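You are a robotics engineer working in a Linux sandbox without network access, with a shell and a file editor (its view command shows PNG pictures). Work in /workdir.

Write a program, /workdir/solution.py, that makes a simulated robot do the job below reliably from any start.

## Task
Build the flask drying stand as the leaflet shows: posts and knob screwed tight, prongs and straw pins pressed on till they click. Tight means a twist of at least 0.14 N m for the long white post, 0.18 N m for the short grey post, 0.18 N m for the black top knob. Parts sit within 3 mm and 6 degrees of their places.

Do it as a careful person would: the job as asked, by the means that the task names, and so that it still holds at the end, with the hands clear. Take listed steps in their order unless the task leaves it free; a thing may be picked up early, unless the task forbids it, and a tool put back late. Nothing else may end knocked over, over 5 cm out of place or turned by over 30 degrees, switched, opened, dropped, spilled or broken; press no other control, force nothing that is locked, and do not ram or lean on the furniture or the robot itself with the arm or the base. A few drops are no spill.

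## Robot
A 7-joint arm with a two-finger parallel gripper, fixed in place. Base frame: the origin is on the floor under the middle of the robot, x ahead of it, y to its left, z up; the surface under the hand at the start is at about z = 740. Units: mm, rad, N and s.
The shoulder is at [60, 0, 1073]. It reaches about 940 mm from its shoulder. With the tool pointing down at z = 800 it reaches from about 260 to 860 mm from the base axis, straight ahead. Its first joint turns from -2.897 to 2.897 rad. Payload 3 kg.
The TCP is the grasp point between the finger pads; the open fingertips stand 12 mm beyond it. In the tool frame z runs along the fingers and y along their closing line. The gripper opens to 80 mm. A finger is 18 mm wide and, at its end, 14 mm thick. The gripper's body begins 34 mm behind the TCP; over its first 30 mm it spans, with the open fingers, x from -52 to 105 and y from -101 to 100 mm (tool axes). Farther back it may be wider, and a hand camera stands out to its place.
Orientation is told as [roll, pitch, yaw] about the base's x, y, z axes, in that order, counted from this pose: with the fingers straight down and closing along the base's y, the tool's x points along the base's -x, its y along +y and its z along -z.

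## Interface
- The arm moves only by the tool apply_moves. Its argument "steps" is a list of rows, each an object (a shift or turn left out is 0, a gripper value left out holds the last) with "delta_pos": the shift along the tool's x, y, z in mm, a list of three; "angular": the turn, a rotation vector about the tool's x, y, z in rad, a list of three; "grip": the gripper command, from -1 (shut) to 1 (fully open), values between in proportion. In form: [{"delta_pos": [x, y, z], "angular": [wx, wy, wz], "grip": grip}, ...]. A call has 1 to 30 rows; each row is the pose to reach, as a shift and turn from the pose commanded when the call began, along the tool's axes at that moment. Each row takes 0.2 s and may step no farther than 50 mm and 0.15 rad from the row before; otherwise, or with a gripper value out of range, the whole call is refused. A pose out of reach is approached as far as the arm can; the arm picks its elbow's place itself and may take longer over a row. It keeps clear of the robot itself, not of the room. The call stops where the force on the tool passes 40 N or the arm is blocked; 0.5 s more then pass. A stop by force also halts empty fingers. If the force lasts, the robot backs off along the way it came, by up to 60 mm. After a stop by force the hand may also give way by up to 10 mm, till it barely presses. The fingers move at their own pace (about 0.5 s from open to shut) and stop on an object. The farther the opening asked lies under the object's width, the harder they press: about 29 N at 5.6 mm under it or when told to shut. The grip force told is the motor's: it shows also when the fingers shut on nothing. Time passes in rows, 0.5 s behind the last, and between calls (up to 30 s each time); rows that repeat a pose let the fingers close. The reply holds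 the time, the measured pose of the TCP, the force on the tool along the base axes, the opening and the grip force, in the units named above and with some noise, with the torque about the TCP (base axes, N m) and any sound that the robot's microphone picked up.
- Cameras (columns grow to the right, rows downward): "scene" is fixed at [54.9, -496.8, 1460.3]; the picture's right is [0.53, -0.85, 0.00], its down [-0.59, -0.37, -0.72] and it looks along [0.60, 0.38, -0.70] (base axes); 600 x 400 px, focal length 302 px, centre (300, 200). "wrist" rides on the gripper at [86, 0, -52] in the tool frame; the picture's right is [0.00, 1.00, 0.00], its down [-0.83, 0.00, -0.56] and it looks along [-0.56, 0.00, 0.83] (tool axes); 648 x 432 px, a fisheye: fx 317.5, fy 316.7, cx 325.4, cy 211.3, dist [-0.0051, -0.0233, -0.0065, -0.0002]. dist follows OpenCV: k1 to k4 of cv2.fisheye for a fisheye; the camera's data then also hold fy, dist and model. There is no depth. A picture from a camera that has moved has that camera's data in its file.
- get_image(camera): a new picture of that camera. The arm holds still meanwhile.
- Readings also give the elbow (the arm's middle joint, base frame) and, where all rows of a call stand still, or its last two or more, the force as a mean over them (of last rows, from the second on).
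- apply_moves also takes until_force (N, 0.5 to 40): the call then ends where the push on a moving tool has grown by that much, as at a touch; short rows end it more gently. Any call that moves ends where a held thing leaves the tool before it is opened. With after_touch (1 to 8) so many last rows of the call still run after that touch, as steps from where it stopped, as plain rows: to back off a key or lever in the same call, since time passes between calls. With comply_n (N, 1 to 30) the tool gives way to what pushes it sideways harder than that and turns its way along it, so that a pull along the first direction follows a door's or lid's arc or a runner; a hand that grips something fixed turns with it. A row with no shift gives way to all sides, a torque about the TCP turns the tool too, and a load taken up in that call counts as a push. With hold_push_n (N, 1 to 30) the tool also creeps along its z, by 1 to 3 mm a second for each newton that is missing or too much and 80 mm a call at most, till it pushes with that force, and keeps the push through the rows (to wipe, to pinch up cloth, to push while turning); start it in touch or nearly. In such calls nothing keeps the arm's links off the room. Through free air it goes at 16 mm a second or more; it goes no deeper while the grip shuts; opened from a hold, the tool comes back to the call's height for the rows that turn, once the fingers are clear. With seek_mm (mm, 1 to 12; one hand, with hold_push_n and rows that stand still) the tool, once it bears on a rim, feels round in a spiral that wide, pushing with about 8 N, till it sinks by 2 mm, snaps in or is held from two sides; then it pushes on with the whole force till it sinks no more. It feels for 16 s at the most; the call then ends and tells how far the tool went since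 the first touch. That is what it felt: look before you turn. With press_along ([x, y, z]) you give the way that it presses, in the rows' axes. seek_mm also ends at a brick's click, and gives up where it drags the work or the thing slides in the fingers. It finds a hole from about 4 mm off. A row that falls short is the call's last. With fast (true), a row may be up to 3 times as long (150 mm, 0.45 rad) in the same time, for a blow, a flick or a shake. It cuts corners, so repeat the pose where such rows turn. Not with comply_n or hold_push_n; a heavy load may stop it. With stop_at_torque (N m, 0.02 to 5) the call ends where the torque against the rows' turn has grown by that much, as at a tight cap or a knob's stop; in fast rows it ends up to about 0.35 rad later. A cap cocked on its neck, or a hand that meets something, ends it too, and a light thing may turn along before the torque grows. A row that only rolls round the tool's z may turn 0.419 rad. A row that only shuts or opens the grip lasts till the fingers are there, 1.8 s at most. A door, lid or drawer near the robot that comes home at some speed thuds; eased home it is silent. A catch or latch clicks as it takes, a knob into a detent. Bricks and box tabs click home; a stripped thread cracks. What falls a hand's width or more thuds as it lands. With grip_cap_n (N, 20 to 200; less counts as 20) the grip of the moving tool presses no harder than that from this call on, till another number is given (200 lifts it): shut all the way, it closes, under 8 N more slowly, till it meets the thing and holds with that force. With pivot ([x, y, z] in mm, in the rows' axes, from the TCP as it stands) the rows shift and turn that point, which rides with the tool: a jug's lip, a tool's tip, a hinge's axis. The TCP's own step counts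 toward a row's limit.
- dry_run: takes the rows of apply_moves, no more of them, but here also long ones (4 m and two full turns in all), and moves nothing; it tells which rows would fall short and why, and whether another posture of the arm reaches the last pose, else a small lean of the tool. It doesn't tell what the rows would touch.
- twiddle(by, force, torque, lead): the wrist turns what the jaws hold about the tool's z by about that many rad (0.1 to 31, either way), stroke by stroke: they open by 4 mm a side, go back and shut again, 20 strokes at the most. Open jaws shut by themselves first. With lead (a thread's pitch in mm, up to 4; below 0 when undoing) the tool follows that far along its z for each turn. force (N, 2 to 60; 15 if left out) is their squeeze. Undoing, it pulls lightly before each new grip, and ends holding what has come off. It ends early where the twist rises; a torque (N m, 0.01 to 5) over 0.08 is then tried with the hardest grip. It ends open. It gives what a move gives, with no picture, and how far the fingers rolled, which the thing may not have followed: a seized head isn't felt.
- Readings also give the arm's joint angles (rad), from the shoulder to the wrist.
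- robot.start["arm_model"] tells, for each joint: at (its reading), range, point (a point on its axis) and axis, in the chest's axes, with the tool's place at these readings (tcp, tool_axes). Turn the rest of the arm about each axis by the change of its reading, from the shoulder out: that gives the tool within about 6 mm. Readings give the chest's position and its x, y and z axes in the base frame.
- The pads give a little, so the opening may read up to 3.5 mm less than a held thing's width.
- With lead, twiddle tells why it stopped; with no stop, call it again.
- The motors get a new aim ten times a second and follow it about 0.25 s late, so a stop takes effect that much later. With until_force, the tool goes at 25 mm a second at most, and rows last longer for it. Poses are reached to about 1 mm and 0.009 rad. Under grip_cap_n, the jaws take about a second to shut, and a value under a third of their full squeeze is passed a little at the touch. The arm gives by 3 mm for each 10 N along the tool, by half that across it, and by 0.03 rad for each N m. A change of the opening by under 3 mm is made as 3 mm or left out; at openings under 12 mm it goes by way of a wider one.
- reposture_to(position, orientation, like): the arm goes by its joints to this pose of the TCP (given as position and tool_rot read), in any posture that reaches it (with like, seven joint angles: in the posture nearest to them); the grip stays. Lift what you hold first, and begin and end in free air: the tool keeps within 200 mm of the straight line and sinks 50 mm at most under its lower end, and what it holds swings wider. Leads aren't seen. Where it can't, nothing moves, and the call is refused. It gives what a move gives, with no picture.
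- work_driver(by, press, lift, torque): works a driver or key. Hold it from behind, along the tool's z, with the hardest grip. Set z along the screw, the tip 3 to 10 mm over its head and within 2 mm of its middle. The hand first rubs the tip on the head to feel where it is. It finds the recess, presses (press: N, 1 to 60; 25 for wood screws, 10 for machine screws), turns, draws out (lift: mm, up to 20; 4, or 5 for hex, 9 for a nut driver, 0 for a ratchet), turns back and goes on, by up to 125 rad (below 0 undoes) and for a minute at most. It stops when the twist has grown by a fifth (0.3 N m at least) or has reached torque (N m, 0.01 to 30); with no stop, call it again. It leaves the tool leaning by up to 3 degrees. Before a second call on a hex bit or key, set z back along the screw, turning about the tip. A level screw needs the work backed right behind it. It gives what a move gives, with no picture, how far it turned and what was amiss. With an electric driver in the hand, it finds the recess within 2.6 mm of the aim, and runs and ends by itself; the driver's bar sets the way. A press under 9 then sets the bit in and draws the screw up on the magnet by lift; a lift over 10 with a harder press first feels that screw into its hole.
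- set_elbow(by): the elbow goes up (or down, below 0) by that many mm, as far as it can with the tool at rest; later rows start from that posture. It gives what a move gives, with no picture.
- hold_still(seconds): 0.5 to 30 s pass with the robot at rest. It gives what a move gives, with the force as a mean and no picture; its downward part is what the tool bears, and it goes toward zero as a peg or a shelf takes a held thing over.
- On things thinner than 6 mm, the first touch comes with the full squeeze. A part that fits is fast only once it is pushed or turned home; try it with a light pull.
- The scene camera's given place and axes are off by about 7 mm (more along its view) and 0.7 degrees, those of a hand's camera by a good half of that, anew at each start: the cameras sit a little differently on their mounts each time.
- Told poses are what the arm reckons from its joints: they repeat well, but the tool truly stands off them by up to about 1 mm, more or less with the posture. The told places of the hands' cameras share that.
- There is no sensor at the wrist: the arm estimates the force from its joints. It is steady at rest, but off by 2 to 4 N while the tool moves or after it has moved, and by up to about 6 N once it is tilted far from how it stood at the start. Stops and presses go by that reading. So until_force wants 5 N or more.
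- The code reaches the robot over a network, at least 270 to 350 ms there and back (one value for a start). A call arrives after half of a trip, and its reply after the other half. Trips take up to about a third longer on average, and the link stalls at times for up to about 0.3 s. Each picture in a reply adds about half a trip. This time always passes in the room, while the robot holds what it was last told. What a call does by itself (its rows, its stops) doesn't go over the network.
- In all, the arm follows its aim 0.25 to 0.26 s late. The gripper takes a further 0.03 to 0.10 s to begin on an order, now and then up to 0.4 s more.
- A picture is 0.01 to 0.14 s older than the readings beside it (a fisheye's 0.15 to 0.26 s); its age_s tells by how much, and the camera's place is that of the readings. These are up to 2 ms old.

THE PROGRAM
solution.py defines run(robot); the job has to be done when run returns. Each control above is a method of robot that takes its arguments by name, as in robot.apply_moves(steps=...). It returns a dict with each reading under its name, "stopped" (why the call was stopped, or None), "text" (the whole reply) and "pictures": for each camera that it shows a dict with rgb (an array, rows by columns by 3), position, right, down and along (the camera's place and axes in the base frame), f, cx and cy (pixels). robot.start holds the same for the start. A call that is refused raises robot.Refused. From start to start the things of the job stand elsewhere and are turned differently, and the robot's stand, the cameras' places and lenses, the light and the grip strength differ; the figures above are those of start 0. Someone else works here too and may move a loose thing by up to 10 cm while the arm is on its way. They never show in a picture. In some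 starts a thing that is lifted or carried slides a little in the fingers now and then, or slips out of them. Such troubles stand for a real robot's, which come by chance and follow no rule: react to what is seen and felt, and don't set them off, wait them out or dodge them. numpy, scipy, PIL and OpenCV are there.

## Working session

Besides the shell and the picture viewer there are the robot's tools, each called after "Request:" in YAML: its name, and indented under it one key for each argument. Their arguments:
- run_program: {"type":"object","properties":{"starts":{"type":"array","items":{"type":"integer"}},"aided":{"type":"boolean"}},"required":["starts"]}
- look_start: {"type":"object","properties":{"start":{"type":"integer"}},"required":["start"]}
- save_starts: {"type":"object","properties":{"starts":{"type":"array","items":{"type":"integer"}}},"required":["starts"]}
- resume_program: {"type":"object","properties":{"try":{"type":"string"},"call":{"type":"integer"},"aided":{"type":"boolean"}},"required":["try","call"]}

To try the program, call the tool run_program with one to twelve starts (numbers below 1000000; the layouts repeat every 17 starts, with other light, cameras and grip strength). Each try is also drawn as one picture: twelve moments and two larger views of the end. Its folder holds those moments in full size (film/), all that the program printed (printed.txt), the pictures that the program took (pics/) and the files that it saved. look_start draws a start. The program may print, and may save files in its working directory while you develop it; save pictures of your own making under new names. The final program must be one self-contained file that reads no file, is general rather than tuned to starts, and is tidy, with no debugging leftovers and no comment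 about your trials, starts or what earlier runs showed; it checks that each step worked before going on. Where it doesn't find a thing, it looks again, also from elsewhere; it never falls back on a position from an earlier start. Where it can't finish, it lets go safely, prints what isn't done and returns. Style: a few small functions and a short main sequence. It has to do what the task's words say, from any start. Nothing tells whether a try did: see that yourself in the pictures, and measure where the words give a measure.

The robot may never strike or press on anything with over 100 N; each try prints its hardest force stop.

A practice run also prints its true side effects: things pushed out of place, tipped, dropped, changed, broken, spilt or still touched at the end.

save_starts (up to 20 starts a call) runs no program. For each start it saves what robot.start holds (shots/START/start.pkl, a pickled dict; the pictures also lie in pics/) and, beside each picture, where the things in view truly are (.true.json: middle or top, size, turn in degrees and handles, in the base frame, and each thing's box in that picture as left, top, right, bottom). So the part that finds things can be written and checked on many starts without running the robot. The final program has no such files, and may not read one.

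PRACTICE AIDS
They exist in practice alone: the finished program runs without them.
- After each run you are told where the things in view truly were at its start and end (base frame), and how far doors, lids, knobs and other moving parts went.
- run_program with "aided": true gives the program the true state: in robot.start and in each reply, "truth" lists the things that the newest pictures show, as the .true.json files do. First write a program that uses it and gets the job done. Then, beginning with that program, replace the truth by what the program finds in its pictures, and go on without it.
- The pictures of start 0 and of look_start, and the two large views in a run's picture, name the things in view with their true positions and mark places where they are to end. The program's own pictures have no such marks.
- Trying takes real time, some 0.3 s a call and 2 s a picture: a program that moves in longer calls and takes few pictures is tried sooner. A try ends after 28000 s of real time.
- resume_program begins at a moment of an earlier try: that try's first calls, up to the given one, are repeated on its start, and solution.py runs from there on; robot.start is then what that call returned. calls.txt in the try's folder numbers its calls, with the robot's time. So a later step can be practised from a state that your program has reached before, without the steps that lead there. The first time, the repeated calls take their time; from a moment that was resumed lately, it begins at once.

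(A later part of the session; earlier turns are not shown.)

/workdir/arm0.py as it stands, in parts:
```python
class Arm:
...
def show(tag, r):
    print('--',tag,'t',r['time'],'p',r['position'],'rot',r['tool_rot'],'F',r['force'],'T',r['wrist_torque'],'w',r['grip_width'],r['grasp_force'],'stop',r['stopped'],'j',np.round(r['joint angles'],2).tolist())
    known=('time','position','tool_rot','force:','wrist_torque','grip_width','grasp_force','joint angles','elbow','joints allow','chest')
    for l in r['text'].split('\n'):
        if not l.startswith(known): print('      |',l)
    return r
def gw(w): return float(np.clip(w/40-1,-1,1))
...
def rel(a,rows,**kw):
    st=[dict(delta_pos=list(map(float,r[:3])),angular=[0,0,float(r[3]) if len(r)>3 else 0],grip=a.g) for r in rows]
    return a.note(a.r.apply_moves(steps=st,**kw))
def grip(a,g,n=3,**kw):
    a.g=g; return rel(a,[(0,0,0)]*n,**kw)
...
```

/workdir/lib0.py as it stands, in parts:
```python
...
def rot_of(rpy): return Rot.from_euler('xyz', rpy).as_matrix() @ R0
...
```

Request:
run_program:
  starts: [0]
  aided: true

```text
start 0: the program ran to its end; ended at 210 s after 39 calls; force stops 0; side effects: none; picture: runs/006_start0/film.png
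truly, at the start (base frame, mm): white drip tray middle [501.0, 343.0, 750.0], turned 53.0 degrees; green prong tip middle [877.0, 295.0, 752.0], turned -163.0 degrees; green prong tip middle [721.0, 297.0, 752.0], turned -58.0 degrees; green prong tip middle [649.0, -299.0, 752.0], turned 76.0 degrees; green prong tip middle [548.0, 51.0, 752.0], turned 33.0 degrees; brush cup middle [781.0, 181.0, 776.0], turned 166.0 degrees; green lid dish middle [539.0, -73.0, 750.0], turned -103.0 degrees; seal hanger middle [742.0, -319.0, 750.0], turned 48.0 degrees; flask prong middle [578.0, 171.0, 809.0], turned 19.0 degrees; flask prong middle [787.0, 279.0, 809.0], turned 68.0 degrees; flask prong middle [539.0, -266.0, 809.0], turned 100.0 degrees; flask prong middle [487.0, -398.0, 809.0], turned 78.0 degrees; straw pin middle [671.0, 197.0, 790.0], turned -56.0 degrees; straw pin middle [718.0, 249.0, 790.0], turned -124.0 degrees; long white post middle [624.0, -439.0, 795.0], turned 20.0 degrees; short grey post middle [650.0, -209.0, 782.0], turned -50.0 degrees
truly, at the end (base frame, mm): white drip tray middle [501.0, 343.0, 750.0], turned 53.0 degrees; green prong tip middle [721.0, 297.0, 752.0], turned -58.0 degrees; green prong tip middle [649.0, -299.0, 752.0], turned 76.0 degrees; green prong tip middle [548.0, 51.0, 752.0], turned 33.0 degrees; brush cup middle [781.0, 181.0, 776.0], turned 166.0 degrees; green lid dish middle [539.0, -73.0, 750.0], turned -103.0 degrees; seal hanger middle [742.0, -319.0, 750.0], turned 48.0 degrees; flask prong middle [578.0, 171.0, 809.0], turned 19.0 degrees; flask prong middle [787.0, 279.0, 809.0], turned 68.0 degrees; flask prong middle [539.0, -266.0, 809.0], turned 100.0 degrees; flask prong middle [487.0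, -398.0, 809.0], turned 78.0 degrees; straw pin middle [671.0, 197.0, 790.0], turned -56.0 degrees; straw pin middle [718.0, 249.0, 790.0], turned -124.0 degrees; long white post middle [765.0, -20.0, 833.0], turned -98.0 degrees; short grey post middle [650.0, -209.0, 782.0], turned -50.0 degrees; black top knob middle [365.0, -122.0, 751.0], turned -63.0 degrees
the commanded pose now lies on the row's line, as far along as the tool got
-- down t 43.3 p [764.2, -20.1, 868.9] rot [0.0, -0.007, 0.003] F [-0.3, 0.7, 0.2] T [-0.2, 0.15, -0.05] w 20.6 28.9 stop stopped in row 8: the force on the tool changed by as much as was asked; the commanded pose now lies on the row's line, as far along as the tool got j [0.23, 0.74, -0.32, 1.56, 0.28, 0.89, -0.18]
      | stopped in row 8: the force on the tool changed by as much as was asked; the commanded pose now lies on the row's line, as far along as the tool got
   TRUTH {'name': 'long white post', 'centre': [762.0, -21.0, 845.0], 'size': [28.0, 28.0, 110.0], 'yaw': 20.0, 'tilt': 1, 'foot_top_z': [790.0, 900.0]}
-- still t 45.7 p [764.2, -20.1, 868.9] rot [0.0, -0.005, 0.003] F [-0.5, 0.8, 0.1] T [-0.2, 0.16, -0.04] w 20.6 29.1 stop None j [0.23, 0.74, -0.32, 1.56, 0.28, 0.89, -0.18]
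      | mean force: [-0.52, 0.85, 0.2]
-- tw t 72.7 p [764.4, -19.5, 867.3] rot [-0.005, -0.01, 0.002] F [-1.5, 1.0, -1.9] T [-0.21, -0.02, -0.13] w 33.6 0.2 stop None j [0.12, 0.72, -0.17, 1.57, 0.14, 0.86, -0.11]
      | mean force: [-1.45, 0.92, -2.28]
      | fingers rolled: 6.283
      | strokes: 4
   TRUTH {'name': 'long white post', 'centre': [765.0, -20.0, 836.0], 'size': [28.0, 28.0, 110.0], 'yaw': 19.0, 'tilt': 0, 'foot_top_z': [781.0, 891.0]}
STOP the twist at the wrist rose to the torque asked for
-- tw t 135.9 p [764.8, -19.6, 866.0] rot [0.0, 0.002, -0.971] F [-0.5, 0.8, -1.7] T [-0.26, 0.02, 0.07] w 32.3 0.1 stop the twist at the wrist rose to the torque asked for j [0.15, 0.73, -0.21, 1.55, 0.18, 0.88, 0.84]
      | mean force: [-0.48, 0.74, -1.8]
      | fingers rolled: 13.823
      | strokes: 8
      | stopped: the twist at the wrist rose to the torque asked for
   TRUTH {'name': 'long white post', 'centre': [765.0, -20.0, 833.0], 'size': [28.0, 28.0, 110.0], 'yaw': -97.0, 'tilt': 0, 'foot_top_z': [778.0, 888.0]}
-- tw t 207.4 p [764.2, -19.8, 866.3] rot [-0.002, 0.009, -2.689] F [-0.5, -0.1, -2.0] T [-0.07, 0.1, 0.02] w 32.8 0.1 stop None j [0.83, 1.35, -1.36, 1.48, 1.34, 1.38, 2.09]
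      | mean force: [-0.5, -0.01, -2.07]
      | fingers rolled: 11.694
      | strokes: 7
   TRUTH {'name': 'long white post', 'centre': [765.0, -20.0, 833.0], 'size': [28.0, 28.0, 110.0], 'yaw': -98.0, 'tilt': 0, 'foot_top_z': [778.0, 888.0]}
   TRUTH {'name': 'long white post', 'centre': [765.0, -20.0, 833.0], 'size': [28.0, 28.0, 110.0], 'yaw': -98.0, 'tilt': 0, 'foot_top_z': [778.0, 888.0]}
```

```bash
cd /workdir; head -20 runs/006_start0/printed.txt | cut -c1-330; ls runs/006_start0/pics | grep wrist.png | tr '\n' ' '; cat > tmp/mont.py <<'E'
import sys,glob,cv2,numpy as np
run=sys.argv[1]; fs=sorted(glob.glob(f'/workdir/runs/{run}*/pics/*_wrist.png'))
idx=eval(sys.argv[2]) if len(sys.argv)>2 else range(len(fs))
c=int(sys.argv[3]) if len(sys.argv)>3 else 3
L=[]
for i in idx:
    im=cv2.imread(fs[i])[::-1,::-1].copy(); cv2.putText(im,f'{i}:'+fs[i].split('/')[-1][:4],(5,20),0,0.6,(0,255,255),2); L.append(im)
while len(L)%c: L.append(L[0]*0)
cv2.imwrite('/workdir/tmp/a.png',np.vstack([np.hstack(L[i:i+c]) for i in range(0,len(L),c)]))
E
python3 tmp/mont.py 006 "[1,2,3,5,7,8]"
```

```text
-- e t 5.2 p [599.1, -300.3, 1000.2] rot [0.0, 0.0, 0.001] F [0.8, 0.8, -0.4] T [0.05, 0.36, 0.02] w 80.0 0.1 stop None j [-0.04, 0.31, -0.51, 1.89, 0.18, 0.99, -0.63]
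      | out of reach, approached as far as the arm can: row 1
-- at t 19.5 p [626.3, -437.8, 818.9] rot [0.0, 0.0, 0.002] F [0.2, 1.1, -0.7] T [-0.12, 0.04, 0.1] w 50.0 0.0 stop None j [-0.34, 0.88, -0.4, 1.47, 0.41, 0.87, -0.88]
      | mean force: [0.07, 1.06, -0.68]
-- shut t 21.1 p [626.3, -437.9, 818.9] rot [0.0, 0.0, 0.002] F [0.2, 0.9, -0.6] T [-0.11, 0.06, 0.1] w 20.8 29.3 stop None j [-0.34, 0.88, -0.4, 1.47, 0.41, 0.87, -0.88]
      | mean force: [0.21, 0.97, -0.65]
-- lift t 23.8 p [625.4, -439.2, 980.2] rot [0.0, 0.0, 0.002] F [-1.5, 1.0, -1.9] T [-0.07, 0.06, -0.06] w 20.8 28.6 stop None j [-0.32, 0.66, -0.46, 1.42, 0.3, 1.13, -0.82]
      | mean force: [-1.29, 1.19, -1.19]
   TRUTH {'name': 'long white post', 'centre': [623.0, -440.0, 957.0], 'size': [28.0, 28.0, 110.0], 'yaw': 20.0, 'tilt': 1, 'foot_top_z': [901.0, 1012.0]}
-- above t 33.9 p [763.3, -19.3, 898.9] rot [-0.005, -0.001, 0.003] F [0.6, 1.7, -1.3] T [-0.25, 0.2, -0.01] w 20.6 28.4 stop None j [0.25, 0.69, -0.34, 1.55, 0.26, 0.94, -0.18]
      | mean force: [0.62, 1.66, -1.23]
   TRUTH {'name': 'long white post', 'centre': [762.0, -20.0, 875.0], 'size': [28.0, 28.0, 110.0], 'yaw': 20.0, 'tilt': 1, 'foot_top_z': [820.0, 930.0]}
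-- above t 40.3 p [763.2, -20.2, 873.1] rot [0.0, -0.005, 0.003] F [0.1, 0.6, -2.7] T [-0.06, 0.16, -0.04] w 20.6 29.3 stop None j [0.23, 0.73, -0.32, 1.56, 0.27, 0.89, -0.18]
      | mean force: [0.0, 0.56, -2.64]
   TRUTH {'name': 'long white post', 'centre': [762.0, -21.0, 849.0], 'size': [28.0, 28.0, 110.0], 'yaw': 20.0, 'tilt': 1, 'foot_top_z': [794.0, 905.0]}
STOP stopped in row 8: the force on the tool changed by as much as was asked; the commanded pose now lies on the row's line, as far along as the tool got
-- down t 43.3 p [764.2, -20.1, 868.9] rot [0.0, -0.007, 0.003] F [-0.3, 0.7, 0.2] T [-0.2, 0.15, -0.05] w 20.6 28.9 stop stopped in row 8: the force on the tool changed by as much as was asked; the commanded pose now lies on the row's line, as far along as the tool got j [0.23, 0.74, -0.32, 1.56, 0.28, 0.89, -0.18]
      | stopped in row 8: the force on the tool changed by as much as was asked; the commanded pose now lies on the row's line, as far along as the tool got
   TRUTH {'name': 'long white post', 'centre': [762.0, -21.0, 845.0], 'size': [28.0, 28.0, 110.0], 'yaw': 20.0, 'tilt': 1, 'foot_top_z': [790.0, 900.0]}
-- still t 45.7 p [764.2, -20.1, 868.9] rot [0.0, -0.005, 0.003] F [-0.5, 0.8, 0.1] T [-0.2, 0.16, -0.04] w 20.6 29.1 stop None j [0.23, 0.74, -0.32, 1.56, 0.28, 0.89, -0.18]
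000_wrist.png 010_wrist.png 017_wrist.png 020_wrist.png 021_wrist.png 028_wrist.png 034_wrist.png 037_wrist.png 041_wrist.png 044_wrist.png 047_wrist.png 049_wrist.png 
```

View /workdir/tmp/a.png

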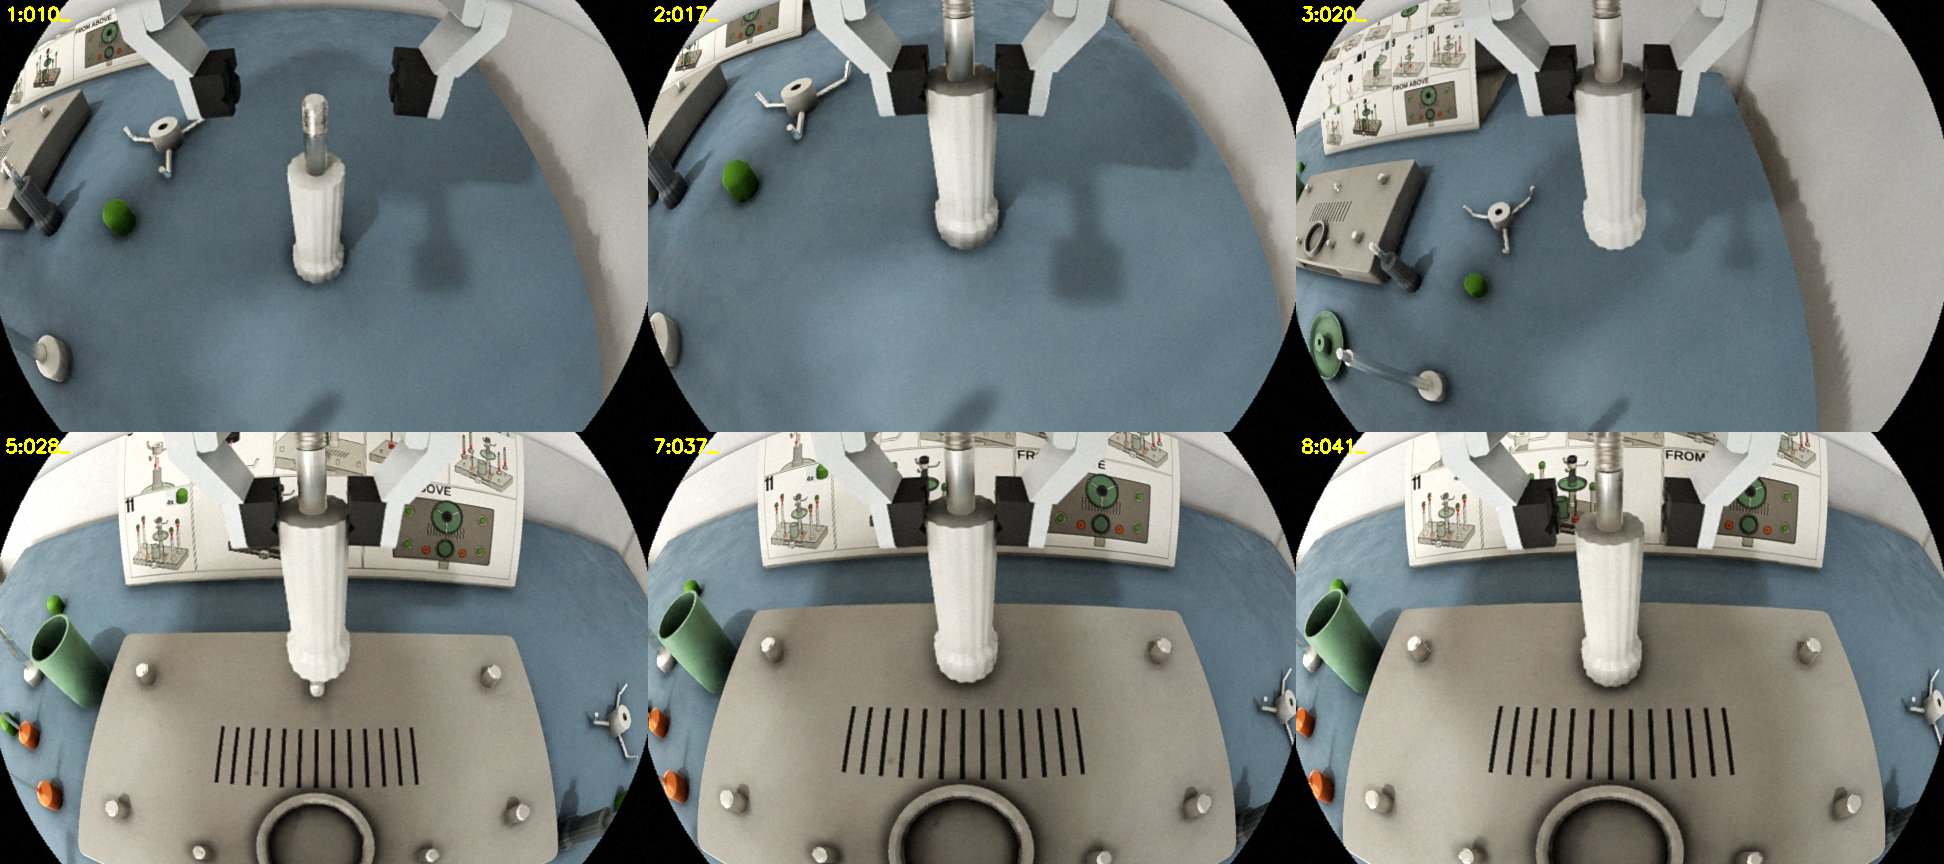

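```bash
cd /workdir; tail -12 runs/006_start0/calls.txt; cat lib0.py arm0.py > solution.py; cat >> solution.py <<'E'
def yawof(a,name):
    for t in a.r.get_image(camera='wrist').get('truth',[]):
        if name in t['name']: return t['yaw'],t['foot_top_z']
def run(robot):
    a = Arm(robot); show('start',robot.start)
    a.g=gw(34)
    show('x',rel(a,[(0,0,0,-0.2),(0,0,0,-0.4),(0,0,0,-0.6),(0,0,0,-0.8),(0,0,0,-1.0),(0,0,0,-1.0),(0,0,0,-1.0)]))
    show('free',rel(a,[(0,0,0,0.05),(0,0,0,0.1),(0,0,0,0.1),(0,0,0,0.1)]))
    show('free',rel(a,[(0,0,0,0.05),(0,0,0,0.1),(0,0,0,0.1),(0,0,0,0.1)]))
    show('shut',grip(a,-1))
    for i in range(40):
        r=rel(a,[(0,0,0,0.03 if i<20 else 0.08)]*3)
        print(i,r['tool_rot'][2],r['wrist_torque'],r['force'],r['grip_width'],r['grasp_force'],yawof(a,'long') if i%2 else '',[l for l in r['text'].split('\n') if 'sound' in l or 'hear' in l])
    show('x',r)
E
```

```text
28 40.7 s get_image
29 43.3 s apply_moves
30 43.7 s get_image
31 45.7 s hold_still
32 72.7 s twiddle
33 73.1 s get_image
34 135.9 s twiddle
35 136.3 s get_image
36 207.4 s twiddle
37 207.8 s get_image
38 209.6 s apply_moves
39 209.9 s get_image
```

Request:
resume_program:
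  try: "006_start0"
  call: 34
  aided: true

```text
start 0: the program ran to its end; ended at 213 s after 64 calls; force stops 0; side effects: ds lower post is still touched; picture: runs/007_start0/film.png
truly, at the start (base frame, mm): white drip tray middle [501.0, 343.0, 750.0], turned 53.0 degrees; green prong tip middle [877.0, 295.0, 752.0], turned -163.0 degrees; green prong tip middle [721.0, 297.0, 752.0], turned -58.0 degrees; green prong tip middle [649.0, -299.0, 752.0], turned 76.0 degrees; green prong tip middle [548.0, 51.0, 752.0], turned 33.0 degrees; brush cup middle [781.0, 181.0, 776.0], turned 166.0 degrees; green lid dish middle [539.0, -73.0, 750.0], turned -103.0 degrees; seal hanger middle [742.0, -319.0, 750.0], turned 48.0 degrees; flask prong middle [578.0, 171.0, 809.0], turned 19.0 degrees; flask prong middle [787.0, 279.0, 809.0], turned 68.0 degrees; flask prong middle [539.0, -266.0, 809.0], turned 100.0 degrees; flask prong middle [487.0, -398.0, 809.0], turned 78.0 degrees; straw pin middle [671.0, 197.0, 790.0], turned -56.0 degrees; straw pin middle [718.0, 249.0, 790.0], turned -124.0 degrees; long white post middle [624.0, -439.0, 795.0], turned 20.0 degrees; short grey post middle [650.0, -209.0, 782.0], turned -50.0 degrees
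truly, at the end (base frame, mm): white drip tray middle [501.0, 343.0, 750.0], turned 53.0 degrees; green prong tip middle [721.0, 297.0, 752.0], turned -58.0 degrees; green prong tip middle [649.0, -299.0, 752.0], turned 76.0 degrees; green prong tip middle [548.0, 51.0, 752.0], turned 33.0 degrees; brush cup middle [781.0, 181.0, 776.0], turned 166.0 degrees; green lid dish middle [539.0, -73.0, 750.0], turned -103.0 degrees; seal hanger middle [742.0, -319.0, 750.0], turned 48.0 degrees; flask prong middle [578.0, 171.0, 809.0], turned 19.0 degrees; flask prong middle [787.0, 279.0, 809.0], turned 68.0 degrees; flask prong middle [539.0, -266.0, 809.0], turned 100.0 degrees; flask prong middle [487.0, -398.0, 809.0], turned 78.0 degrees; straw pin middle [671.0, 197.0, 790.0], turned -56.0 degrees; straw pin middle [718.0, 249.0, 790.0], turned -124.0 degrees; long white post middle [765.0, -20.0, 833.0], turned -97.0 degrees; short grey post middle [650.0, -209.0, 782.0], turned -50.0 degrees; black top knob middle [365.0, -122.0, 751.0], turned -63.0 degrees
.464 [-0.08, 0.02, 0.08] [1.9, -1.6, -1.7] 20.4 29.0 (-97.0, [778.0, 888.0]) []
10 -0.494 [-0.02, 0.15, 0.19] [1.0, -0.2, -1.6] 20.2 29.5  []
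11 -0.527 [-0.16, 0.12, 0.26] [-0.5, -0.3, -1.1] 20.4 29.5 (-97.0, [778.0, 888.0]) []
12 -0.555 [-0.25, 0.08, 0.27] [-1.1, 0.2, -1.2] 20.4 29.0  []
13 -0.588 [-0.15, 0.03, 0.1] [-0.5, -0.3, -1.7] 20.4 29.1 (-97.0, [778.0, 888.0]) []
14 -0.618 [-0.11, -0.11, 0.06] [0.4, -1.2, -2.3] 20.6 29.0  []
15 -0.649 [-0.03, 0.18, 0.05] [-0.3, -1.0, -1.3] 20.6 28.6 (-97.0, [778.0, 888.0]) []
16 -0.681 [-0.16, 0.15, -0.07] [-1.3, -0.1, -0.9] 20.6 29.5  []
17 -0.709 [-0.15, 0.2, -0.06] [-0.1, 0.4, -1.8] 20.4 29.3 (-97.0, [778.0, 888.0]) []
18 -0.744 [-0.2, 0.22, -0.1] [0.1, 1.1, -3.0] 20.4 28.7  []
19 -0.772 [-0.06, 0.17, -0.16] [0.0, 0.6, -2.0] 20.4 29.7 (-97.0, [778.0, 888.0]) []
20 -0.855 [-0.11, 0.15, -0.1] [0.4, -0.4, -0.8] 20.4 29.3  []
21 -0.927 [-0.03, 0.21, 0.12] [0.0, 0.7, -1.4] 20.2 29.0 (-97.0, [778.0, 888.0]) []
22 -1.007 [-0.07, 0.13, 0.1] [0.5, 0.2, -2.0] 20.2 29.2  []
23 -1.089 [-0.02, -0.06, 0.11] [-1.0, 0.1, -2.0] 20.4 29.5 (-97.0, [778.0, 888.0]) []
24 -1.168 [-0.06, 0.01, -0.16] [-0.2, 0.3, -2.0] 20.6 28.8  []
25 -1.248 [-0.12, 0.15, -0.22] [-0.8, 0.4, -1.4] 20.4 29.1 (-97.0, [778.0, 888.0]) []
26 -1.333 [-0.03, -0.05, -0.24] [-0.6, 0.2, -0.8] 20.2 29.0  []
27 -1.41 [-0.2, 0.08, -0.15] [-0.8, 0.6, 0.5] 20.2 29.3 (-97.0, [778.0, 888.0]) []
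28 -1.485 [0.01, 0.27, 0.04] [0.5, -0.2, -1.2] 20.4 28.7  []
29 -1.569 [0.0, 0.14, 0.09] [-0.6, -0.1, -3.2] 20.4 29.0 (-97.0, [778.0, 888.0]) []
30 -1.651 [-0.16, 0.3, -0.2] [-0.6, -0.8, -1.1] 20.6 29.2  []
31 -1.73 [-0.15, 0.06, -0.14] [-1.0, 0.8, -1.1] 20.6 29.2 (-97.0, [778.0, 888.0]) []
32 -1.812 [-0.07, 0.1, 0.07] [0.3, 1.0, -1.5] 20.4 29.4  []
33 -1.894 [-0.18, 0.2, -0.16] [-3.6, 0.7, -1.6] 20.4 30.0 (-97.0, [778.0, 888.0]) []
34 -1.967 [-0.14, 0.07, -0.01] [-0.6, 0.9, -1.9] 20.2 28.8  []
35 -2.044 [-0.06, 0.19, 0.13] [-0.5, 0.8, -1.2] 20.4 29.3 (-97.0, [778.0, 888.0]) []
36 -2.128 [-0.16, 0.02, 0.02] [-0.4, 1.1, -1.4] 20.4 28.7  []
37 -2.208 [-0.02, 0.21, 0.01] [-0.5, 0.5, -0.3] 20.6 29.2 (-97.0, [778.0, 888.0]) []
38 -2.294 [-0.16, 0.03, -0.05] [-0.3, 1.3, -2.6] 20.4 29.4  []
39 -2.37 [-0.16, -0.07, -0.06] [-1.4, 0.7, -1.9] 20.2 28.7 (-97.0, [778.0, 888.0]) []
-- x t 212.6 p [764.7, -19.2, 866.1] rot [0.0, 0.002, -2.37] F [-1.4, 0.7, -1.9] T [-0.16, -0.07, -0.06] w 20.2 28.7 stop None j [0.42, 0.81, -0.56, 1.53, 0.5, 0.94, 2.07]
      | mean force: [-1.46, 0.67, -1.66]
```

```bash
cd /workdir; cut -c1-250 runs/007*/printed.txt
```

```text
STOP the twist at the wrist rose to the torque asked for
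-- start t 135.9 p [764.9, -19.6, 865.8] rot [0.0, 0.002, -0.97] F [-0.5, 0.8, -1.7] T [-0.26, 0.02, 0.07] w 32.3 0.2 stop the twist at the wrist rose to the torque asked for j [0.15, 0.73, -0.21, 1.55, 0.18, 0.88, 0.84]
      | mean force: [-0.48, 0.74, -1.8]
      | fingers rolled: 13.823
      | strokes: 8
      | stopped: the twist at the wrist rose to the torque asked for
-- x t 138.2 p [765.1, -19.8, 865.5] rot [-0.002, -0.002, 0.033] F [0.5, 0.5, -0.7] T [-0.11, 0.05, -0.01] w 32.3 0.0 stop None j [-0.0, 0.72, -0.03, 1.55, 0.02, 0.87, -0.08]
      | mean force: [0.39, 0.36, -0.63]
-- free t 139.8 p [765.2, -19.7, 865.6] rot [-0.002, -0.002, -0.07] F [-1.2, 0.6, -1.1] T [-0.13, 0.18, -0.01] w 32.3 0.0 stop None j [0.01, 0.72, -0.05, 1.55, 0.04, 0.87, 0.02]
      | mean force: [-1.09, 0.67, -0.95]
-- free t 141.5 p [765.2, -19.8, 865.8] rot [-0.002, -0.002, -0.166] F [-0.1, 0.2, -2.0] T [-0.13, 0.11, -0.08] w 32.3 0.1 stop None j [0.03, 0.72, -0.07, 1.55, 0.06, 0.87, 0.11]
      | mean force: [-0.03, 0.12, -1.94]
-- shut t 143.1 p [765.3, -19.7, 865.9] rot [0.0, -0.002, -0.174] F [0.7, 0.7, -1.8] T [-0.03, 0.17, -0.04] w 20.6 28.7 stop None j [0.03, 0.72, -0.07, 1.55, 0.06, 0.87, 0.12]
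      | mean force: [0.45, 0.43, -1.85]
0 -0.201 [-0.07, 0.15, -0.08] [-0.1, 0.6, -1.4] 20.4 29.4  []
1 -0.227 [-0.08, 0.12, -0.05] [-0.1, -0.2, -1.1] 20.4 29.5 (-97.0, [778.0, 888.0]) []
2 -0.258 [0.03, 0.04, -0.1] [-0.4, -0.1, -0.4] 20.4 29.2  []
3 -0.288 [-0.09, -0.01, -0.14] [-0.3, 0.9, -0.1] 20.2 28.8 (-97.0, [778.0, 888.0]) []
4 -0.323 [0.01, 0.03, -0.08] [0.2, 0.3, -0.2] 20.4 28.7  []
5 -0.348 [-0.08, 0.0, -0.18] [-0.4, 0.6, -1.5] 20.4 28.7 (-97.0, [778.0, 888.0]) []
6 -0.375 [-0.06, 0.09, 0.0] [0.1, 1.4, -0.8] 20.2 29.1  []
7 -0.407 [-0.02, 0.06, 0.1] [-0.7, -0.3, -0.9] 20.2 29.2 (-97.0, [778.0, 888.0]) []
8 -0.438 [-0.05, 0.14, 0.06] [0.2, 0.1, -1.2] 20.4 29.1  []
9 -0.464 [-0.08, 0.02, 0.08] [1.9, -1.6, -1.7] 20.4 29.0 (-97.0, [778.0, 888.0]) []
10 -0.494 [-0.02, 0.15, 0.19] [1.0, -0.2, -1.6] 20.2 29.5  []
11 -0.527 [-0.16, 0.12, 0.26] [-0.5, -0.3, -1.1] 20.4 29.5 (-97.0, [778.0, 888.0]) []
12 -0.555 [-0.25, 0.08, 0.27] [-1.1, 0.2, -1.2] 20.4 29.0  []
13 -0.588 [-0.15, 0.03, 0.1] [-0.5, -0.3, -1.7] 20.4 29.1 (-97.0, [778.0, 888.0]) []
14 -0.618 [-0.11, -0.11, 0.06] [0.4, -1.2, -2.3] 20.6 29.0  []
15 -0.649 [-0.03, 0.18, 0.05] [-0.3, -1.0, -1.3] 20.6 28.6 (-97.0, [778.0, 888.0]) []
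16 -0.681 [-0.16, 0.15, -0.07] [-1.3, -0.1, -0.9] 20.6 29.5  []
17 -0.709 [-0.15, 0.2, -0.06] [-0.1, 0.4, -1.8] 20.4 29.3 (-97.0, [778.0, 888.0]) []
18 -0.744 [-0.2, 0.22, -0.1] [0.1, 1.1, -3.0] 20.4 28.7  []
19 -0.772 [-0.06, 0.17, -0.16] [0.0, 0.6, -2.0] 20.4 29.7 (-97.0, [778.0, 888.0]) []
20 -0.855 [-0.11, 0.15, -0.1] [0.4, -0.4, -0.8] 20.4 29.3  []
21 -0.927 [-0.03, 0.21, 0.12] [0.0, 0.7, -1.4] 20.2 29.0 (-97.0, [778.0, 888.0]) []
22 -1.007 [-0.07, 0.13, 0.1] [0.5, 0.2, -2.0] 20.2 29.2  []
23 -1.089 [-0.02, -0.06, 0.11] [-1.0, 0.1, -2.0] 20.4 29.5 (-97.0, [778.0, 888.0]) []
24 -1.168 [-0.06, 0.01, -0.16] [-0.2, 0.3, -2.0] 20.6 28.8  []
25 -1.248 [-0.12, 0.15, -0.22] [-0.8, 0.4, -1.4] 20.4 29.1 (-97.0, [778.0, 888.0]) []
26 -1.333 [-0.03, -0.05, -0.24] [-0.6, 0.2, -0.8] 20.2 29.0  []
27 -1.41 [-0.2, 0.08, -0.15] [-0.8, 0.6, 0.5] 20.2 29.3 (-97.0, [778.0, 888.0]) []
28 -1.485 [0.01, 0.27, 0.04] [0.5, -0.2, -1.2] 20.4 28.7  []
29 -1.569 [0.0, 0.14, 0.09] [-0.6, -0.1, -3.2] 20.4 29.0 (-97.0, [778.0, 888.0]) []
30 -1.651 [-0.16, 0.3, -0.2] [-0.6, -0.8, -1.1] 20.6 29.2  []
31 -1.73 [-0.15, 0.06, -0.14] [-1.0, 0.8, -1.1] 20.6 29.2 (-97.0, [778.0, 888.0]) []
32 -1.812 [-0.07, 0.1, 0.07] [0.3, 1.0, -1.5] 20.4 29.4  []
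33 -1.894 [-0.18, 0.2, -0.16] [-3.6, 0.7, -1.6] 20.4 30.0 (-97.0, [778.0, 888.0]) []
34 -1.967 [-0.14, 0.07, -0.01] [-0.6, 0.9, -1.9] 20.2 28.8  []
35 -2.044 [-0.06, 0.19, 0.13] [-0.5, 0.8, -1.2] 20.4 29.3 (-97.0, [778.0, 888.0]) []
36 -2.128 [-0.16, 0.02, 0.02] [-0.4, 1.1, -1.4] 20.4 28.7  []
37 -2.208 [-0.02, 0.21, 0.01] [-0.5, 0.5, -0.3] 20.6 29.2 (-97.0, [778.0, 888.0]) []
38 -2.294 [-0.16, 0.03, -0.05] [-0.3, 1.3, -2.6] 20.4 29.4  []
39 -2.37 [-0.16, -0.07, -0.06] [-1.4, 0.7, -1.9] 20.2 28.7 (-97.0, [778.0, 888.0]) []
-- x t 212.6 p [764.7, -19.2, 866.1] rot [0.0, 0.002, -2.37] F [-1.4, 0.7, -1.9] T [-0.16, -0.07, -0.06] w 20.2 28.7 stop None j [0.42, 0.81, -0.56, 1.53, 0.5, 0.94, 2.07]
      | mean force: [-1.46, 0.67, -1.66]
```

```bash
cd /workdir; cat lib0.py arm0.py > solution.py; cat >> solution.py <<'E'
def yawof(a,name):
    for t in a.r.get_image(camera='wrist').get('truth',[]):
        if name in t['name']: return t['yaw'],t['foot_top_z']
def run(robot):
    a = Arm(robot); show('start',robot.start); a.g=gw(34)
    def turn(by,n,hold=0,**kw):
        return rel(a,[(0,0,0,by*(i+1)/n) for i in range(n)]+[(0,0,0,by)]*hold,**kw)
    for k in range(2):
        a.g=gw(36); show('open',grip(a,a.g,1)); show('back',turn(-2.4 if k==0 else -4.4,11,1))
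        show('shut',grip(a,-1,1))
        show('turn',turn(4.4,11,stop_at_torque=0.1)); print(yawof(a,'long'))
    for tq in (0.06,0.06,0.1,0.1,0.14,0.18,0.25,0.35,0.5):
        a.g=gw(36); grip(a,a.g,1); y=a.last['joint angles'][6]; turn(-2-y,11,1)
        show('shut',grip(a,-1,1))
        show('turn %.2f'%tq,turn(3,20,stop_at_torque=tq)); print(yawof(a,'long'))
E
```

```text
(no output)
```

Request:
resume_program:
  try: "006_start0"
  call: 32
  aided: true

```text
start 0: the program ran to its end; ended at 182 s after 55 calls; force stops 0; side effects: ds lower post is still touched; picture: runs/008_start0/film.png
truly, at the start (base frame, mm): white drip tray middle [501.0, 343.0, 750.0], turned 53.0 degrees; green prong tip middle [877.0, 295.0, 752.0], turned -163.0 degrees; green prong tip middle [721.0, 297.0, 752.0], turned -58.0 degrees; green prong tip middle [649.0, -299.0, 752.0], turned 76.0 degrees; green prong tip middle [548.0, 51.0, 752.0], turned 33.0 degrees; brush cup middle [781.0, 181.0, 776.0], turned 166.0 degrees; green lid dish middle [539.0, -73.0, 750.0], turned -103.0 degrees; seal hanger middle [742.0, -319.0, 750.0], turned 48.0 degrees; flask prong middle [578.0, 171.0, 809.0], turned 19.0 degrees; flask prong middle [787.0, 279.0, 809.0], turned 68.0 degrees; flask prong middle [539.0, -266.0, 809.0], turned 100.0 degrees; flask prong middle [487.0, -398.0, 809.0], turned 78.0 degrees; straw pin middle [671.0, 197.0, 790.0], turned -56.0 degrees; straw pin middle [718.0, 249.0, 790.0], turned -124.0 degrees; long white post middle [624.0, -439.0, 795.0], turned 20.0 degrees; short grey post middle [650.0, -209.0, 782.0], turned -50.0 degrees
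truly, at the end (base frame, mm): white drip tray middle [501.0, 343.0, 750.0], turned 53.0 degrees; green prong tip middle [877.0, 295.0, 752.0], turned -163.0 degrees; green prong tip middle [721.0, 297.0, 752.0], turned -58.0 degrees; green prong tip middle [649.0, -299.0, 752.0], turned 76.0 degrees; green prong tip middle [548.0, 51.0, 752.0], turned 33.0 degrees; brush cup middle [781.0, 181.0, 776.0], turned 166.0 degrees; green lid dish middle [539.0, -73.0, 750.0], turned -103.0 degrees; seal hanger middle [742.0, -319.0, 750.0], turned 48.0 degrees; flask prong middle [578.0, 171.0, 809.0], turned 19.0 degrees; flask prong middle [787.0, 279.0, 809.0], turned 68.0 degrees; flask prong middle [539.0, -266.0, 809.0], turned 100.0 degrees; flask prong middle [487.0, -398.0, 809.0], turned 78.0 degrees; straw pin middle [671.0, 197.0, 790.0], turned -56.0 degrees; straw pin middle [718.0, 249.0, 790.0], turned -124.0 degrees; long white post middle [765.0, -20.0, 833.0], turned -100.0 degrees; short grey post middle [650.0, -209.0, 782.0], turned -50.0 degrees
16] w 20.6 28.7 stop None j [-0.25, 0.74, 0.27, 1.56, -0.24, 0.87, -1.93]
      | mean force: [0.77, 0.79, -1.69]
STOP stopped in row 6: the torque grew by the amount asked; the commanded pose is now the measured one
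-- turn 0.18 t 146.9 p [765.1, -19.2, 865.5] rot [-0.002, 0.004, 1.452] F [1.5, 1.8, -0.9] T [0.15, 0.13, 0.16] w 20.4 29.2 stop stopped in row 6: the torque grew by the amount asked; the commanded pose is now the measured one j [-0.17, 0.73, 0.17, 1.55, -0.15, 0.88, -1.39]
      | stopped in row 6: the torque grew by the amount asked; the commanded pose is now the measured one
(-100.0, [778.0, 888.0])
-- shut t 153.3 p [764.9, -19.1, 865.7] rot [0.0, 0.009, 2.059] F [-1.4, 0.6, 0.3] T [-0.03, 0.11, -0.02] w 20.2 28.8 stop None j [-0.26, 0.74, 0.28, 1.55, -0.25, 0.88, -1.94]
      | mean force: [-1.18, 0.47, 0.11]
STOP stopped in row 2: the torque grew by the amount asked; the commanded pose is now the measured one
-- turn 0.25 t 154.4 p [764.9, -19.2, 865.8] rot [0.0, 0.009, 2.032] F [0.2, 0.9, -1.4] T [-0.09, 0.11, -0.07] w 20.4 29.3 stop stopped in row 2: the torque grew by the amount asked; the commanded pose is now the measured one j [-0.25, 0.74, 0.28, 1.55, -0.25, 0.88, -1.92]
      | stopped in row 2: the torque grew by the amount asked; the commanded pose is now the measured one
(-100.0, [778.0, 888.0])
-- shut t 160.6 p [764.6, -19.0, 866.1] rot [0.0, 0.009, 2.112] F [0.5, 0.3, -1.2] T [0.1, 0.15, 0.0] w 20.4 29.2 stop None j [-0.26, 0.74, 0.29, 1.55, -0.26, 0.88, -1.99]
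      | mean force: [0.34, 0.14, -1.23]
-- turn 0.35 t 167.9 p [764.7, -19.3, 866.2] rot [-0.002, -0.007, -0.893] F [0.7, 1.6, -1.0] T [-0.1, 0.15, -0.08] w 20.4 28.7 stop None j [0.18, 0.73, -0.24, 1.55, 0.2, 0.88, 0.75]
(-100.0, [778.0, 888.0])
-- shut t 174.2 p [764.9, -19.3, 865.4] rot [-0.003, 0.011, 1.861] F [-0.1, 0.0, -1.5] T [-0.09, 0.03, -0.12] w 20.6 29.3 stop None j [-0.24, 0.74, 0.26, 1.56, -0.24, 0.88, -1.75]
      | mean force: [0.19, 0.04, -1.41]
STOP stopped in row 17: the torque grew by the amount asked; the commanded pose is now the measured one
-- turn 0.50 t 181.7 p [764.9, -19.3, 865.3] rot [-0.007, -0.005, -0.506] F [-0.8, 0.1, -0.6] T [-0.06, 0.06, -0.07] w 20.4 28.9 stop stopped in row 17: the torque grew by the amount asked; the commanded pose is now the measured one j [0.1, 0.73, -0.16, 1.55, 0.13, 0.87, 0.41]
      | stopped in row 17: the torque grew by the amount asked; the commanded pose is now the measured one
(-100.0, [778.0, 888.0])
```

```bash
cd /workdir; grep -v "^STOP\|   |" runs/008*/printed.txt | cut -c1-170
```

```text
-- start t 72.7 p [764.3, -19.5, 867.5] rot [-0.005, -0.01, 0.002] F [-1.5, 1.0, -1.9] T [-0.21, -0.02, -0.13] w 33.6 0.2 stop None j [0.12, 0.72, -0.17, 1.57, 0.14, 0.86
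-- open t 74.3 p [765.1, -18.9, 867.6] rot [-0.005, -0.01, 0.002] F [-1.0, 1.0, -1.4] T [-0.13, 0.14, -0.09] w 36.5 0.0 stop None j [0.12, 0.72, -0.17, 1.56, 0.14, 0.86, 
-- back t 77.6 p [764.8, -19.4, 867.3] rot [0.0, 0.012, 2.405] F [0.4, 0.3, -0.9] T [-0.07, 0.22, -0.02] w 36.5 0.0 stop None j [-0.26, 0.73, 0.28, 1.56, -0.25, 0.88, -2.
-- shut t 78.8 p [764.9, -19.2, 867.3] rot [0.0, 0.01, 2.404] F [0.6, 0.5, -1.0] T [-0.1, 0.2, 0.0] w 20.6 28.8 stop None j [-0.26, 0.74, 0.28, 1.56, -0.25, 0.88, -2.29]
-- turn t 82.1 p [764.9, -19.5, 866.5] rot [0.004, 0.0, -1.866] F [-1.0, 1.0, -0.8] T [-0.01, 0.15, 0.12] w 20.6 28.7 stop stopped in row 11: the torque grew by the amoun
(134.0, [780.0, 890.0])
-- open t 83.9 p [765.0, -19.5, 866.6] rot [0.004, 0.0, -1.866] F [-0.2, 0.6, -0.7] T [0.02, 0.11, 0.11] w 36.5 0.1 stop None j [0.34, 0.78, -0.46, 1.54, 0.4, 0.91, 1.62]
-- back t 87.2 p [764.9, -19.9, 866.2] rot [0.002, 0.009, 2.539] F [1.2, 1.5, -0.7] T [-0.21, 0.31, 0.02] w 36.5 0.1 stop None j [-0.32, 0.75, 0.35, 1.55, -0.32, 0.89, -2
-- shut t 88.5 p [765.0, -19.5, 866.5] rot [-0.002, 0.003, 2.536] F [0.9, 1.2, -1.2] T [-0.1, 0.19, 0.02] w 20.4 29.1 stop None j [-0.32, 0.75, 0.36, 1.55, -0.31, 0.9, -2
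-- turn t 92.3 p [764.9, -19.4, 865.7] rot [0.002, 0.002, -1.866] F [0.1, 0.3, -1.8] T [-0.1, -0.07, 0.0] w 20.4 29.1 stop None j [0.33, 0.78, -0.44, 1.54, 0.39, 0.91, 1.
(-118.0, [779.0, 889.0])
-- shut t 99.4 p [765.0, -19.0, 865.9] rot [-0.002, 0.007, 1.758] F [0.1, 0.4, -1.1] T [-0.01, 0.17, 0.04] w 20.2 29.4 stop None j [-0.19, 0.73, 0.2, 1.55, -0.18, 0.88, -
-- turn 0.06 t 102.0 p [765.1, -19.3, 866.0] rot [-0.004, -0.002, 0.677] F [0.8, 1.2, -1.4] T [-0.01, 0.28, -0.08] w 20.2 29.2 stop stopped in row 9: the torque grew by t
(180.0, [779.0, 889.0])
-- shut t 108.4 p [764.8, -19.1, 865.6] rot [-0.004, 0.007, 1.976] F [-0.7, 0.6, -0.8] T [-0.08, 0.12, -0.05] w 20.4 29.0 stop None j [-0.23, 0.73, 0.25, 1.56, -0.22, 0.8
-- turn 0.06 t 109.6 p [764.8, -19.0, 865.5] rot [-0.003, 0.007, 1.896] F [0.1, -0.2, -1.1] T [-0.03, 0.17, -0.1] w 20.4 29.1 stop stopped in row 2: the torque grew by th
(175.0, [779.0, 889.0])
-- shut t 116.0 p [764.5, -18.6, 865.4] rot [-0.004, 0.007, 2.094] F [-1.8, -0.3, -1.5] T [0.03, 0.17, 0.12] w 20.4 29.0 stop None j [-0.25, 0.74, 0.27, 1.56, -0.24, 0.88
-- turn 0.10 t 120.9 p [765.1, -19.6, 865.1] rot [0.0, -0.009, -0.911] F [2.3, -1.0, -2.1] T [-0.27, 0.2, 0.03] w 20.4 29.3 stop None j [0.19, 0.74, -0.26, 1.55, 0.22, 0.
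(2.0, [778.0, 888.0])
-- shut t 127.0 p [764.9, -18.9, 865.7] rot [0.0, 0.009, 1.855] F [-1.5, -1.2, -1.6] T [0.04, 0.11, -0.03] w 20.2 29.2 stop None j [-0.23, 0.74, 0.25, 1.55, -0.23, 0.88, 
-- turn 0.10 t 129.8 p [765.2, -19.1, 865.5] rot [-0.005, 0.002, 0.873] F [0.1, 1.1, -0.8] T [-0.12, 0.18, -0.03] w 20.2 28.7 stop stopped in row 8: the torque grew by th
(-54.0, [778.0, 888.0])
-- shut t 136.0 p [764.9, -19.3, 865.8] rot [-0.005, 0.005, 2.007] F [-1.2, 0.3, -0.6] T [-0.1, 0.11, -0.02] w 20.4 28.6 stop None j [-0.24, 0.74, 0.26, 1.56, -0.23, 0.88
-- turn 0.14 t 138.2 p [765.0, -19.2, 865.7] rot [-0.005, 0.002, 1.26] F [1.0, 1.1, -0.7] T [-0.04, 0.35, -0.01] w 20.2 29.1 stop stopped in row 7: the torque grew by the
(-95.0, [778.0, 888.0])
-- shut t 144.6 p [764.8, -19.0, 865.6] rot [-0.005, 0.009, 2.044] F [0.9, 0.7, -1.7] T [-0.09, 0.23, 0.16] w 20.6 28.7 stop None j [-0.25, 0.74, 0.27, 1.56, -0.24, 0.87,
-- turn 0.18 t 146.9 p [765.1, -19.2, 865.5] rot [-0.002, 0.004, 1.452] F [1.5, 1.8, -0.9] T [0.15, 0.13, 0.16] w 20.4 29.2 stop stopped in row 6: the torque grew by the 
(-100.0, [778.0, 888.0])
-- shut t 153.3 p [764.9, -19.1, 865.7] rot [0.0, 0.009, 2.059] F [-1.4, 0.6, 0.3] T [-0.03, 0.11, -0.02] w 20.2 28.8 stop None j [-0.26, 0.74, 0.28, 1.55, -0.25, 0.88, -
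-- turn 0.25 t 154.4 p [764.9, -19.2, 865.8] rot [0.0, 0.009, 2.032] F [0.2, 0.9, -1.4] T [-0.09, 0.11, -0.07] w 20.4 29.3 stop stopped in row 2: the torque grew by the a
(-100.0, [778.0, 888.0])
-- shut t 160.6 p [764.6, -19.0, 866.1] rot [0.0, 0.009, 2.112] F [0.5, 0.3, -1.2] T [0.1, 0.15, 0.0] w 20.4 29.2 stop None j [-0.26, 0.74, 0.29, 1.55, -0.26, 0.88, -1.99
-- turn 0.35 t 167.9 p [764.7, -19.3, 866.2] rot [-0.002, -0.007, -0.893] F [0.7, 1.6, -1.0] T [-0.1, 0.15, -0.08] w 20.4 28.7 stop None j [0.18, 0.73, -0.24, 1.55, 0.2, 
(-100.0, [778.0, 888.0])
-- shut t 174.2 p [764.9, -19.3, 865.4] rot [-0.003, 0.011, 1.861] F [-0.1, 0.0, -1.5] T [-0.09, 0.03, -0.12] w 20.6 29.3 stop None j [-0.24, 0.74, 0.26, 1.56, -0.24, 0.8
-- turn 0.50 t 181.7 p [764.9, -19.3, 865.3] rot [-0.007, -0.005, -0.506] F [-0.8, 0.1, -0.6] T [-0.06, 0.06, -0.07] w 20.4 28.9 stop stopped in row 17: the torque grew b
(-100.0, [778.0, 888.0])
```

```bash
cd /workdir; cat > arm1.py <<'E'
def show(tag, r):
    print('--',tag,'t',r['time'],'p',r['position'],'rot',r['tool_rot'],'F',r['force'],'w',r['grip_width'],'j7',r['joint angles'][6], 'j3',r['joint angles'][2])
    known=('time','position','tool_rot','force:','wrist_torque','grip_width','grasp_force','joint angles','elbow','joints allow','chest','mean force')
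    for l in r['text'].split('\n'):
        if not l.startswith(known): print('      |',l)
    return r
def RR(yaw=0,pitch=0): return rot_of([0,pitch,yaw])
def gw(w): return float(np.clip(w/40-1,-1,1))
class Arm:
    def __init__(s, robot):
        s.r = robot; s.g = 1.0 if robot.start['grasp_force']<5 else -1; s.note(robot.start)
        if s.g>0: s.g=gw(robot.start['grip_width'])
    def note(s, rep):
        s.last = rep; s.p = np.array(rep['position'],float); s.R = rot_of(rep['tool_rot']); return rep
    def path(s, way, step=48, hold=1, **kw):
        "way: list of (p,R)"
        poses=[]; p,R=s.p,s.R
        for q,Q in way:
            q=np.asarray(q,float); Q=R if Q is None else Q
            w=Rot.from_matrix(R.T@Q).as_rotvec(); n=max(1,int(np.ceil(max(np.linalg.norm(q-p)/step,np.linalg.norm(w)/0.14))))
            poses+=[(p+(q-p)*i/n,R@Rot.from_rotvec(w*i/n).as_matrix()) for i in range(1,n+1)]; p,R=q,Q
        poses+=[poses[-1]]*hold
        while poses:
            st=[dict(delta_pos=(s.R.T@(q-s.p)).tolist(),angular=Rot.from_matrix(s.R.T@Q).as_rotvec().tolist(),grip=s.g) for q,Q in poses[:20]]
            poses=poses[20:]
            s.note(s.r.apply_moves(steps=st,**kw))
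            if s.last['stopped']: break
        return s.last
    def go(s,p,R=None,**kw): return s.path([(p,R)],**kw)
    def fine(s,p,R=None):
        R=s.R if R is None else R
        s.go(p,R,hold=2); 
        if np.linalg.norm(s.p-p)>0.4: s.go(p,R,hold=2)
        return s.last
    def rel(s,rows,**kw):
        st=[dict(delta_pos=list(map(float,r[:3])),angular=[0,0,float(r[3]) if len(r)>3 else 0],grip=s.g) for r in rows]
        return s.note(s.r.apply_moves(steps=st,**kw))
    def grip(s,g,**kw):
        s.g=g; return s.rel([(0,0,0)],**kw)
    def turn(s,by,**kw):
        n=int(np.ceil(abs(by)/0.4)); return s.rel([(0,0,0,by*(i+1)/n) for i in range(n)],**kw)
def truth(a,name,near=None):
    near=a.p if near is None else near
    T=[t for t in a.r.get_image(camera='wrist').get('truth',[]) if name in t['name']]
    if T:
        t=min(T,key=lambda t:np.linalg.norm(np.array(t['centre'][:2])-near[:2])); print('   TRUTH',t['name'],t['centre'],t['yaw'],t['tilt'],t['foot_top_z']); return t
def pick(a,xy,z,w,yaw=0,pitch=0,top=1000):
    R=RR(yaw,pitch); a.g=gw(w)
    a.path([([*a.p[:2],max(a.p[2],top)],None),([*xy,top],R),([*xy,z+30],R)])
    a.fine([*xy,z],R); show('shut',a.grip(-1))
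def carry(a,p,R=None,top=1000):
    a.path([([*a.p[:2],top],None),([*p[:2],top],R),([*p[:2],p[2]+10],R)]); return a.fine(p,R)
def touch(a,d,f=6,**kw):
    n=int(np.ceil(d/4)); v=a.R.T@[0,0,-1.]
    return a.rel([v*d*(i+1)/n for i in range(n)],until_force=f,**kw)
def screw(a,name,w,strokes):
    for k in range(strokes):
        a.grip(gw(w)); a.turn(-3.0-a.last['joint angles'][6]+0.2); a.grip(-1); show('turn',a.turn(4.6)); truth(a,name)
    a.grip(gw(w)); a.turn(-a.last['joint angles'][6])
B=np.array([723.3,-20.0]); S=B+[41.5,0]
E
cat lib0.py arm1.py > solution.py; cat >> solution.py <<'E'
def run(robot):
    a = Arm(robot)
    for y in (0,1.0,-0.6,2.2):
        a.go([330,-330,1130],RR(y)); robot.get_image(camera='scene')
    a.go([450,-200,1000],RR())
    pick(a,(539,-73),757,40,top=920); carry(a,np.array([380,-260,763]),top=920); show('set',touch(a,12)); a.grip(gw(40))
    pick(a,(548,51),754,36,top=920); carry(a,np.array([350,120,760]),top=920); show('set',touch(a,12)); a.grip(gw(40))
    y=np.radians(53); d=np.array([-np.sin(y),np.cos(y)])
    pick(a,np.array([501,343])-56*d,757,46,yaw=y+np.pi/2,top=920)
    a.go(a.p+[0,0,160]); truth(a,'tray')
    x0=B[0]-85-123.5
    a.go([x0-10,B[1],920],RR(1.2)); carry(a,np.array([x0-10,B[1],757+10]),RR(),top=920); truth(a,'tray')
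    show('in',a.rel([(-4*i,0,0) for i in range(1,11)],until_force=8)); truth(a,'tray')
    show('in',a.rel([(-5*i,0,0) for i in range(1,21)],until_force=10,comply_n=4)); truth(a,'tray')
    show('open',a.grip(gw(46))); a.go(a.p+[0,0,60]); truth(a,'tray')
    pick(a,(624,-439),819,40); carry(a,np.array([*S,790+79+5])); truth(a,'long')
    show('down',touch(a,22)); truth(a,'long')
    screw(a,'long',34,6)
    pick(a,(380,-260),757,40); carry(a,np.array([*S+[2,1],888+17+5])); truth(a,'dish')
    show('down',touch(a,40)); truth(a,'dish')
    show('seek',a.rel([(0,0,0)]*2,hold_push_n=8,seek_mm=5)); truth(a,'dish')
    show('down',touch(a,40)); truth(a,'dish')
    a.grip(gw(40))
    pick(a,(650,-209),793,40,yaw=-0.5); carry(a,np.array([*S,888+53+5]),RR(),top=1030); truth(a,'short')
    show('down',touch(a,22)); truth(a,'short')
    screw(a,'short',34,6)
    a.go(a.p+[0,0,80])
E
```

```text
(no output)
```

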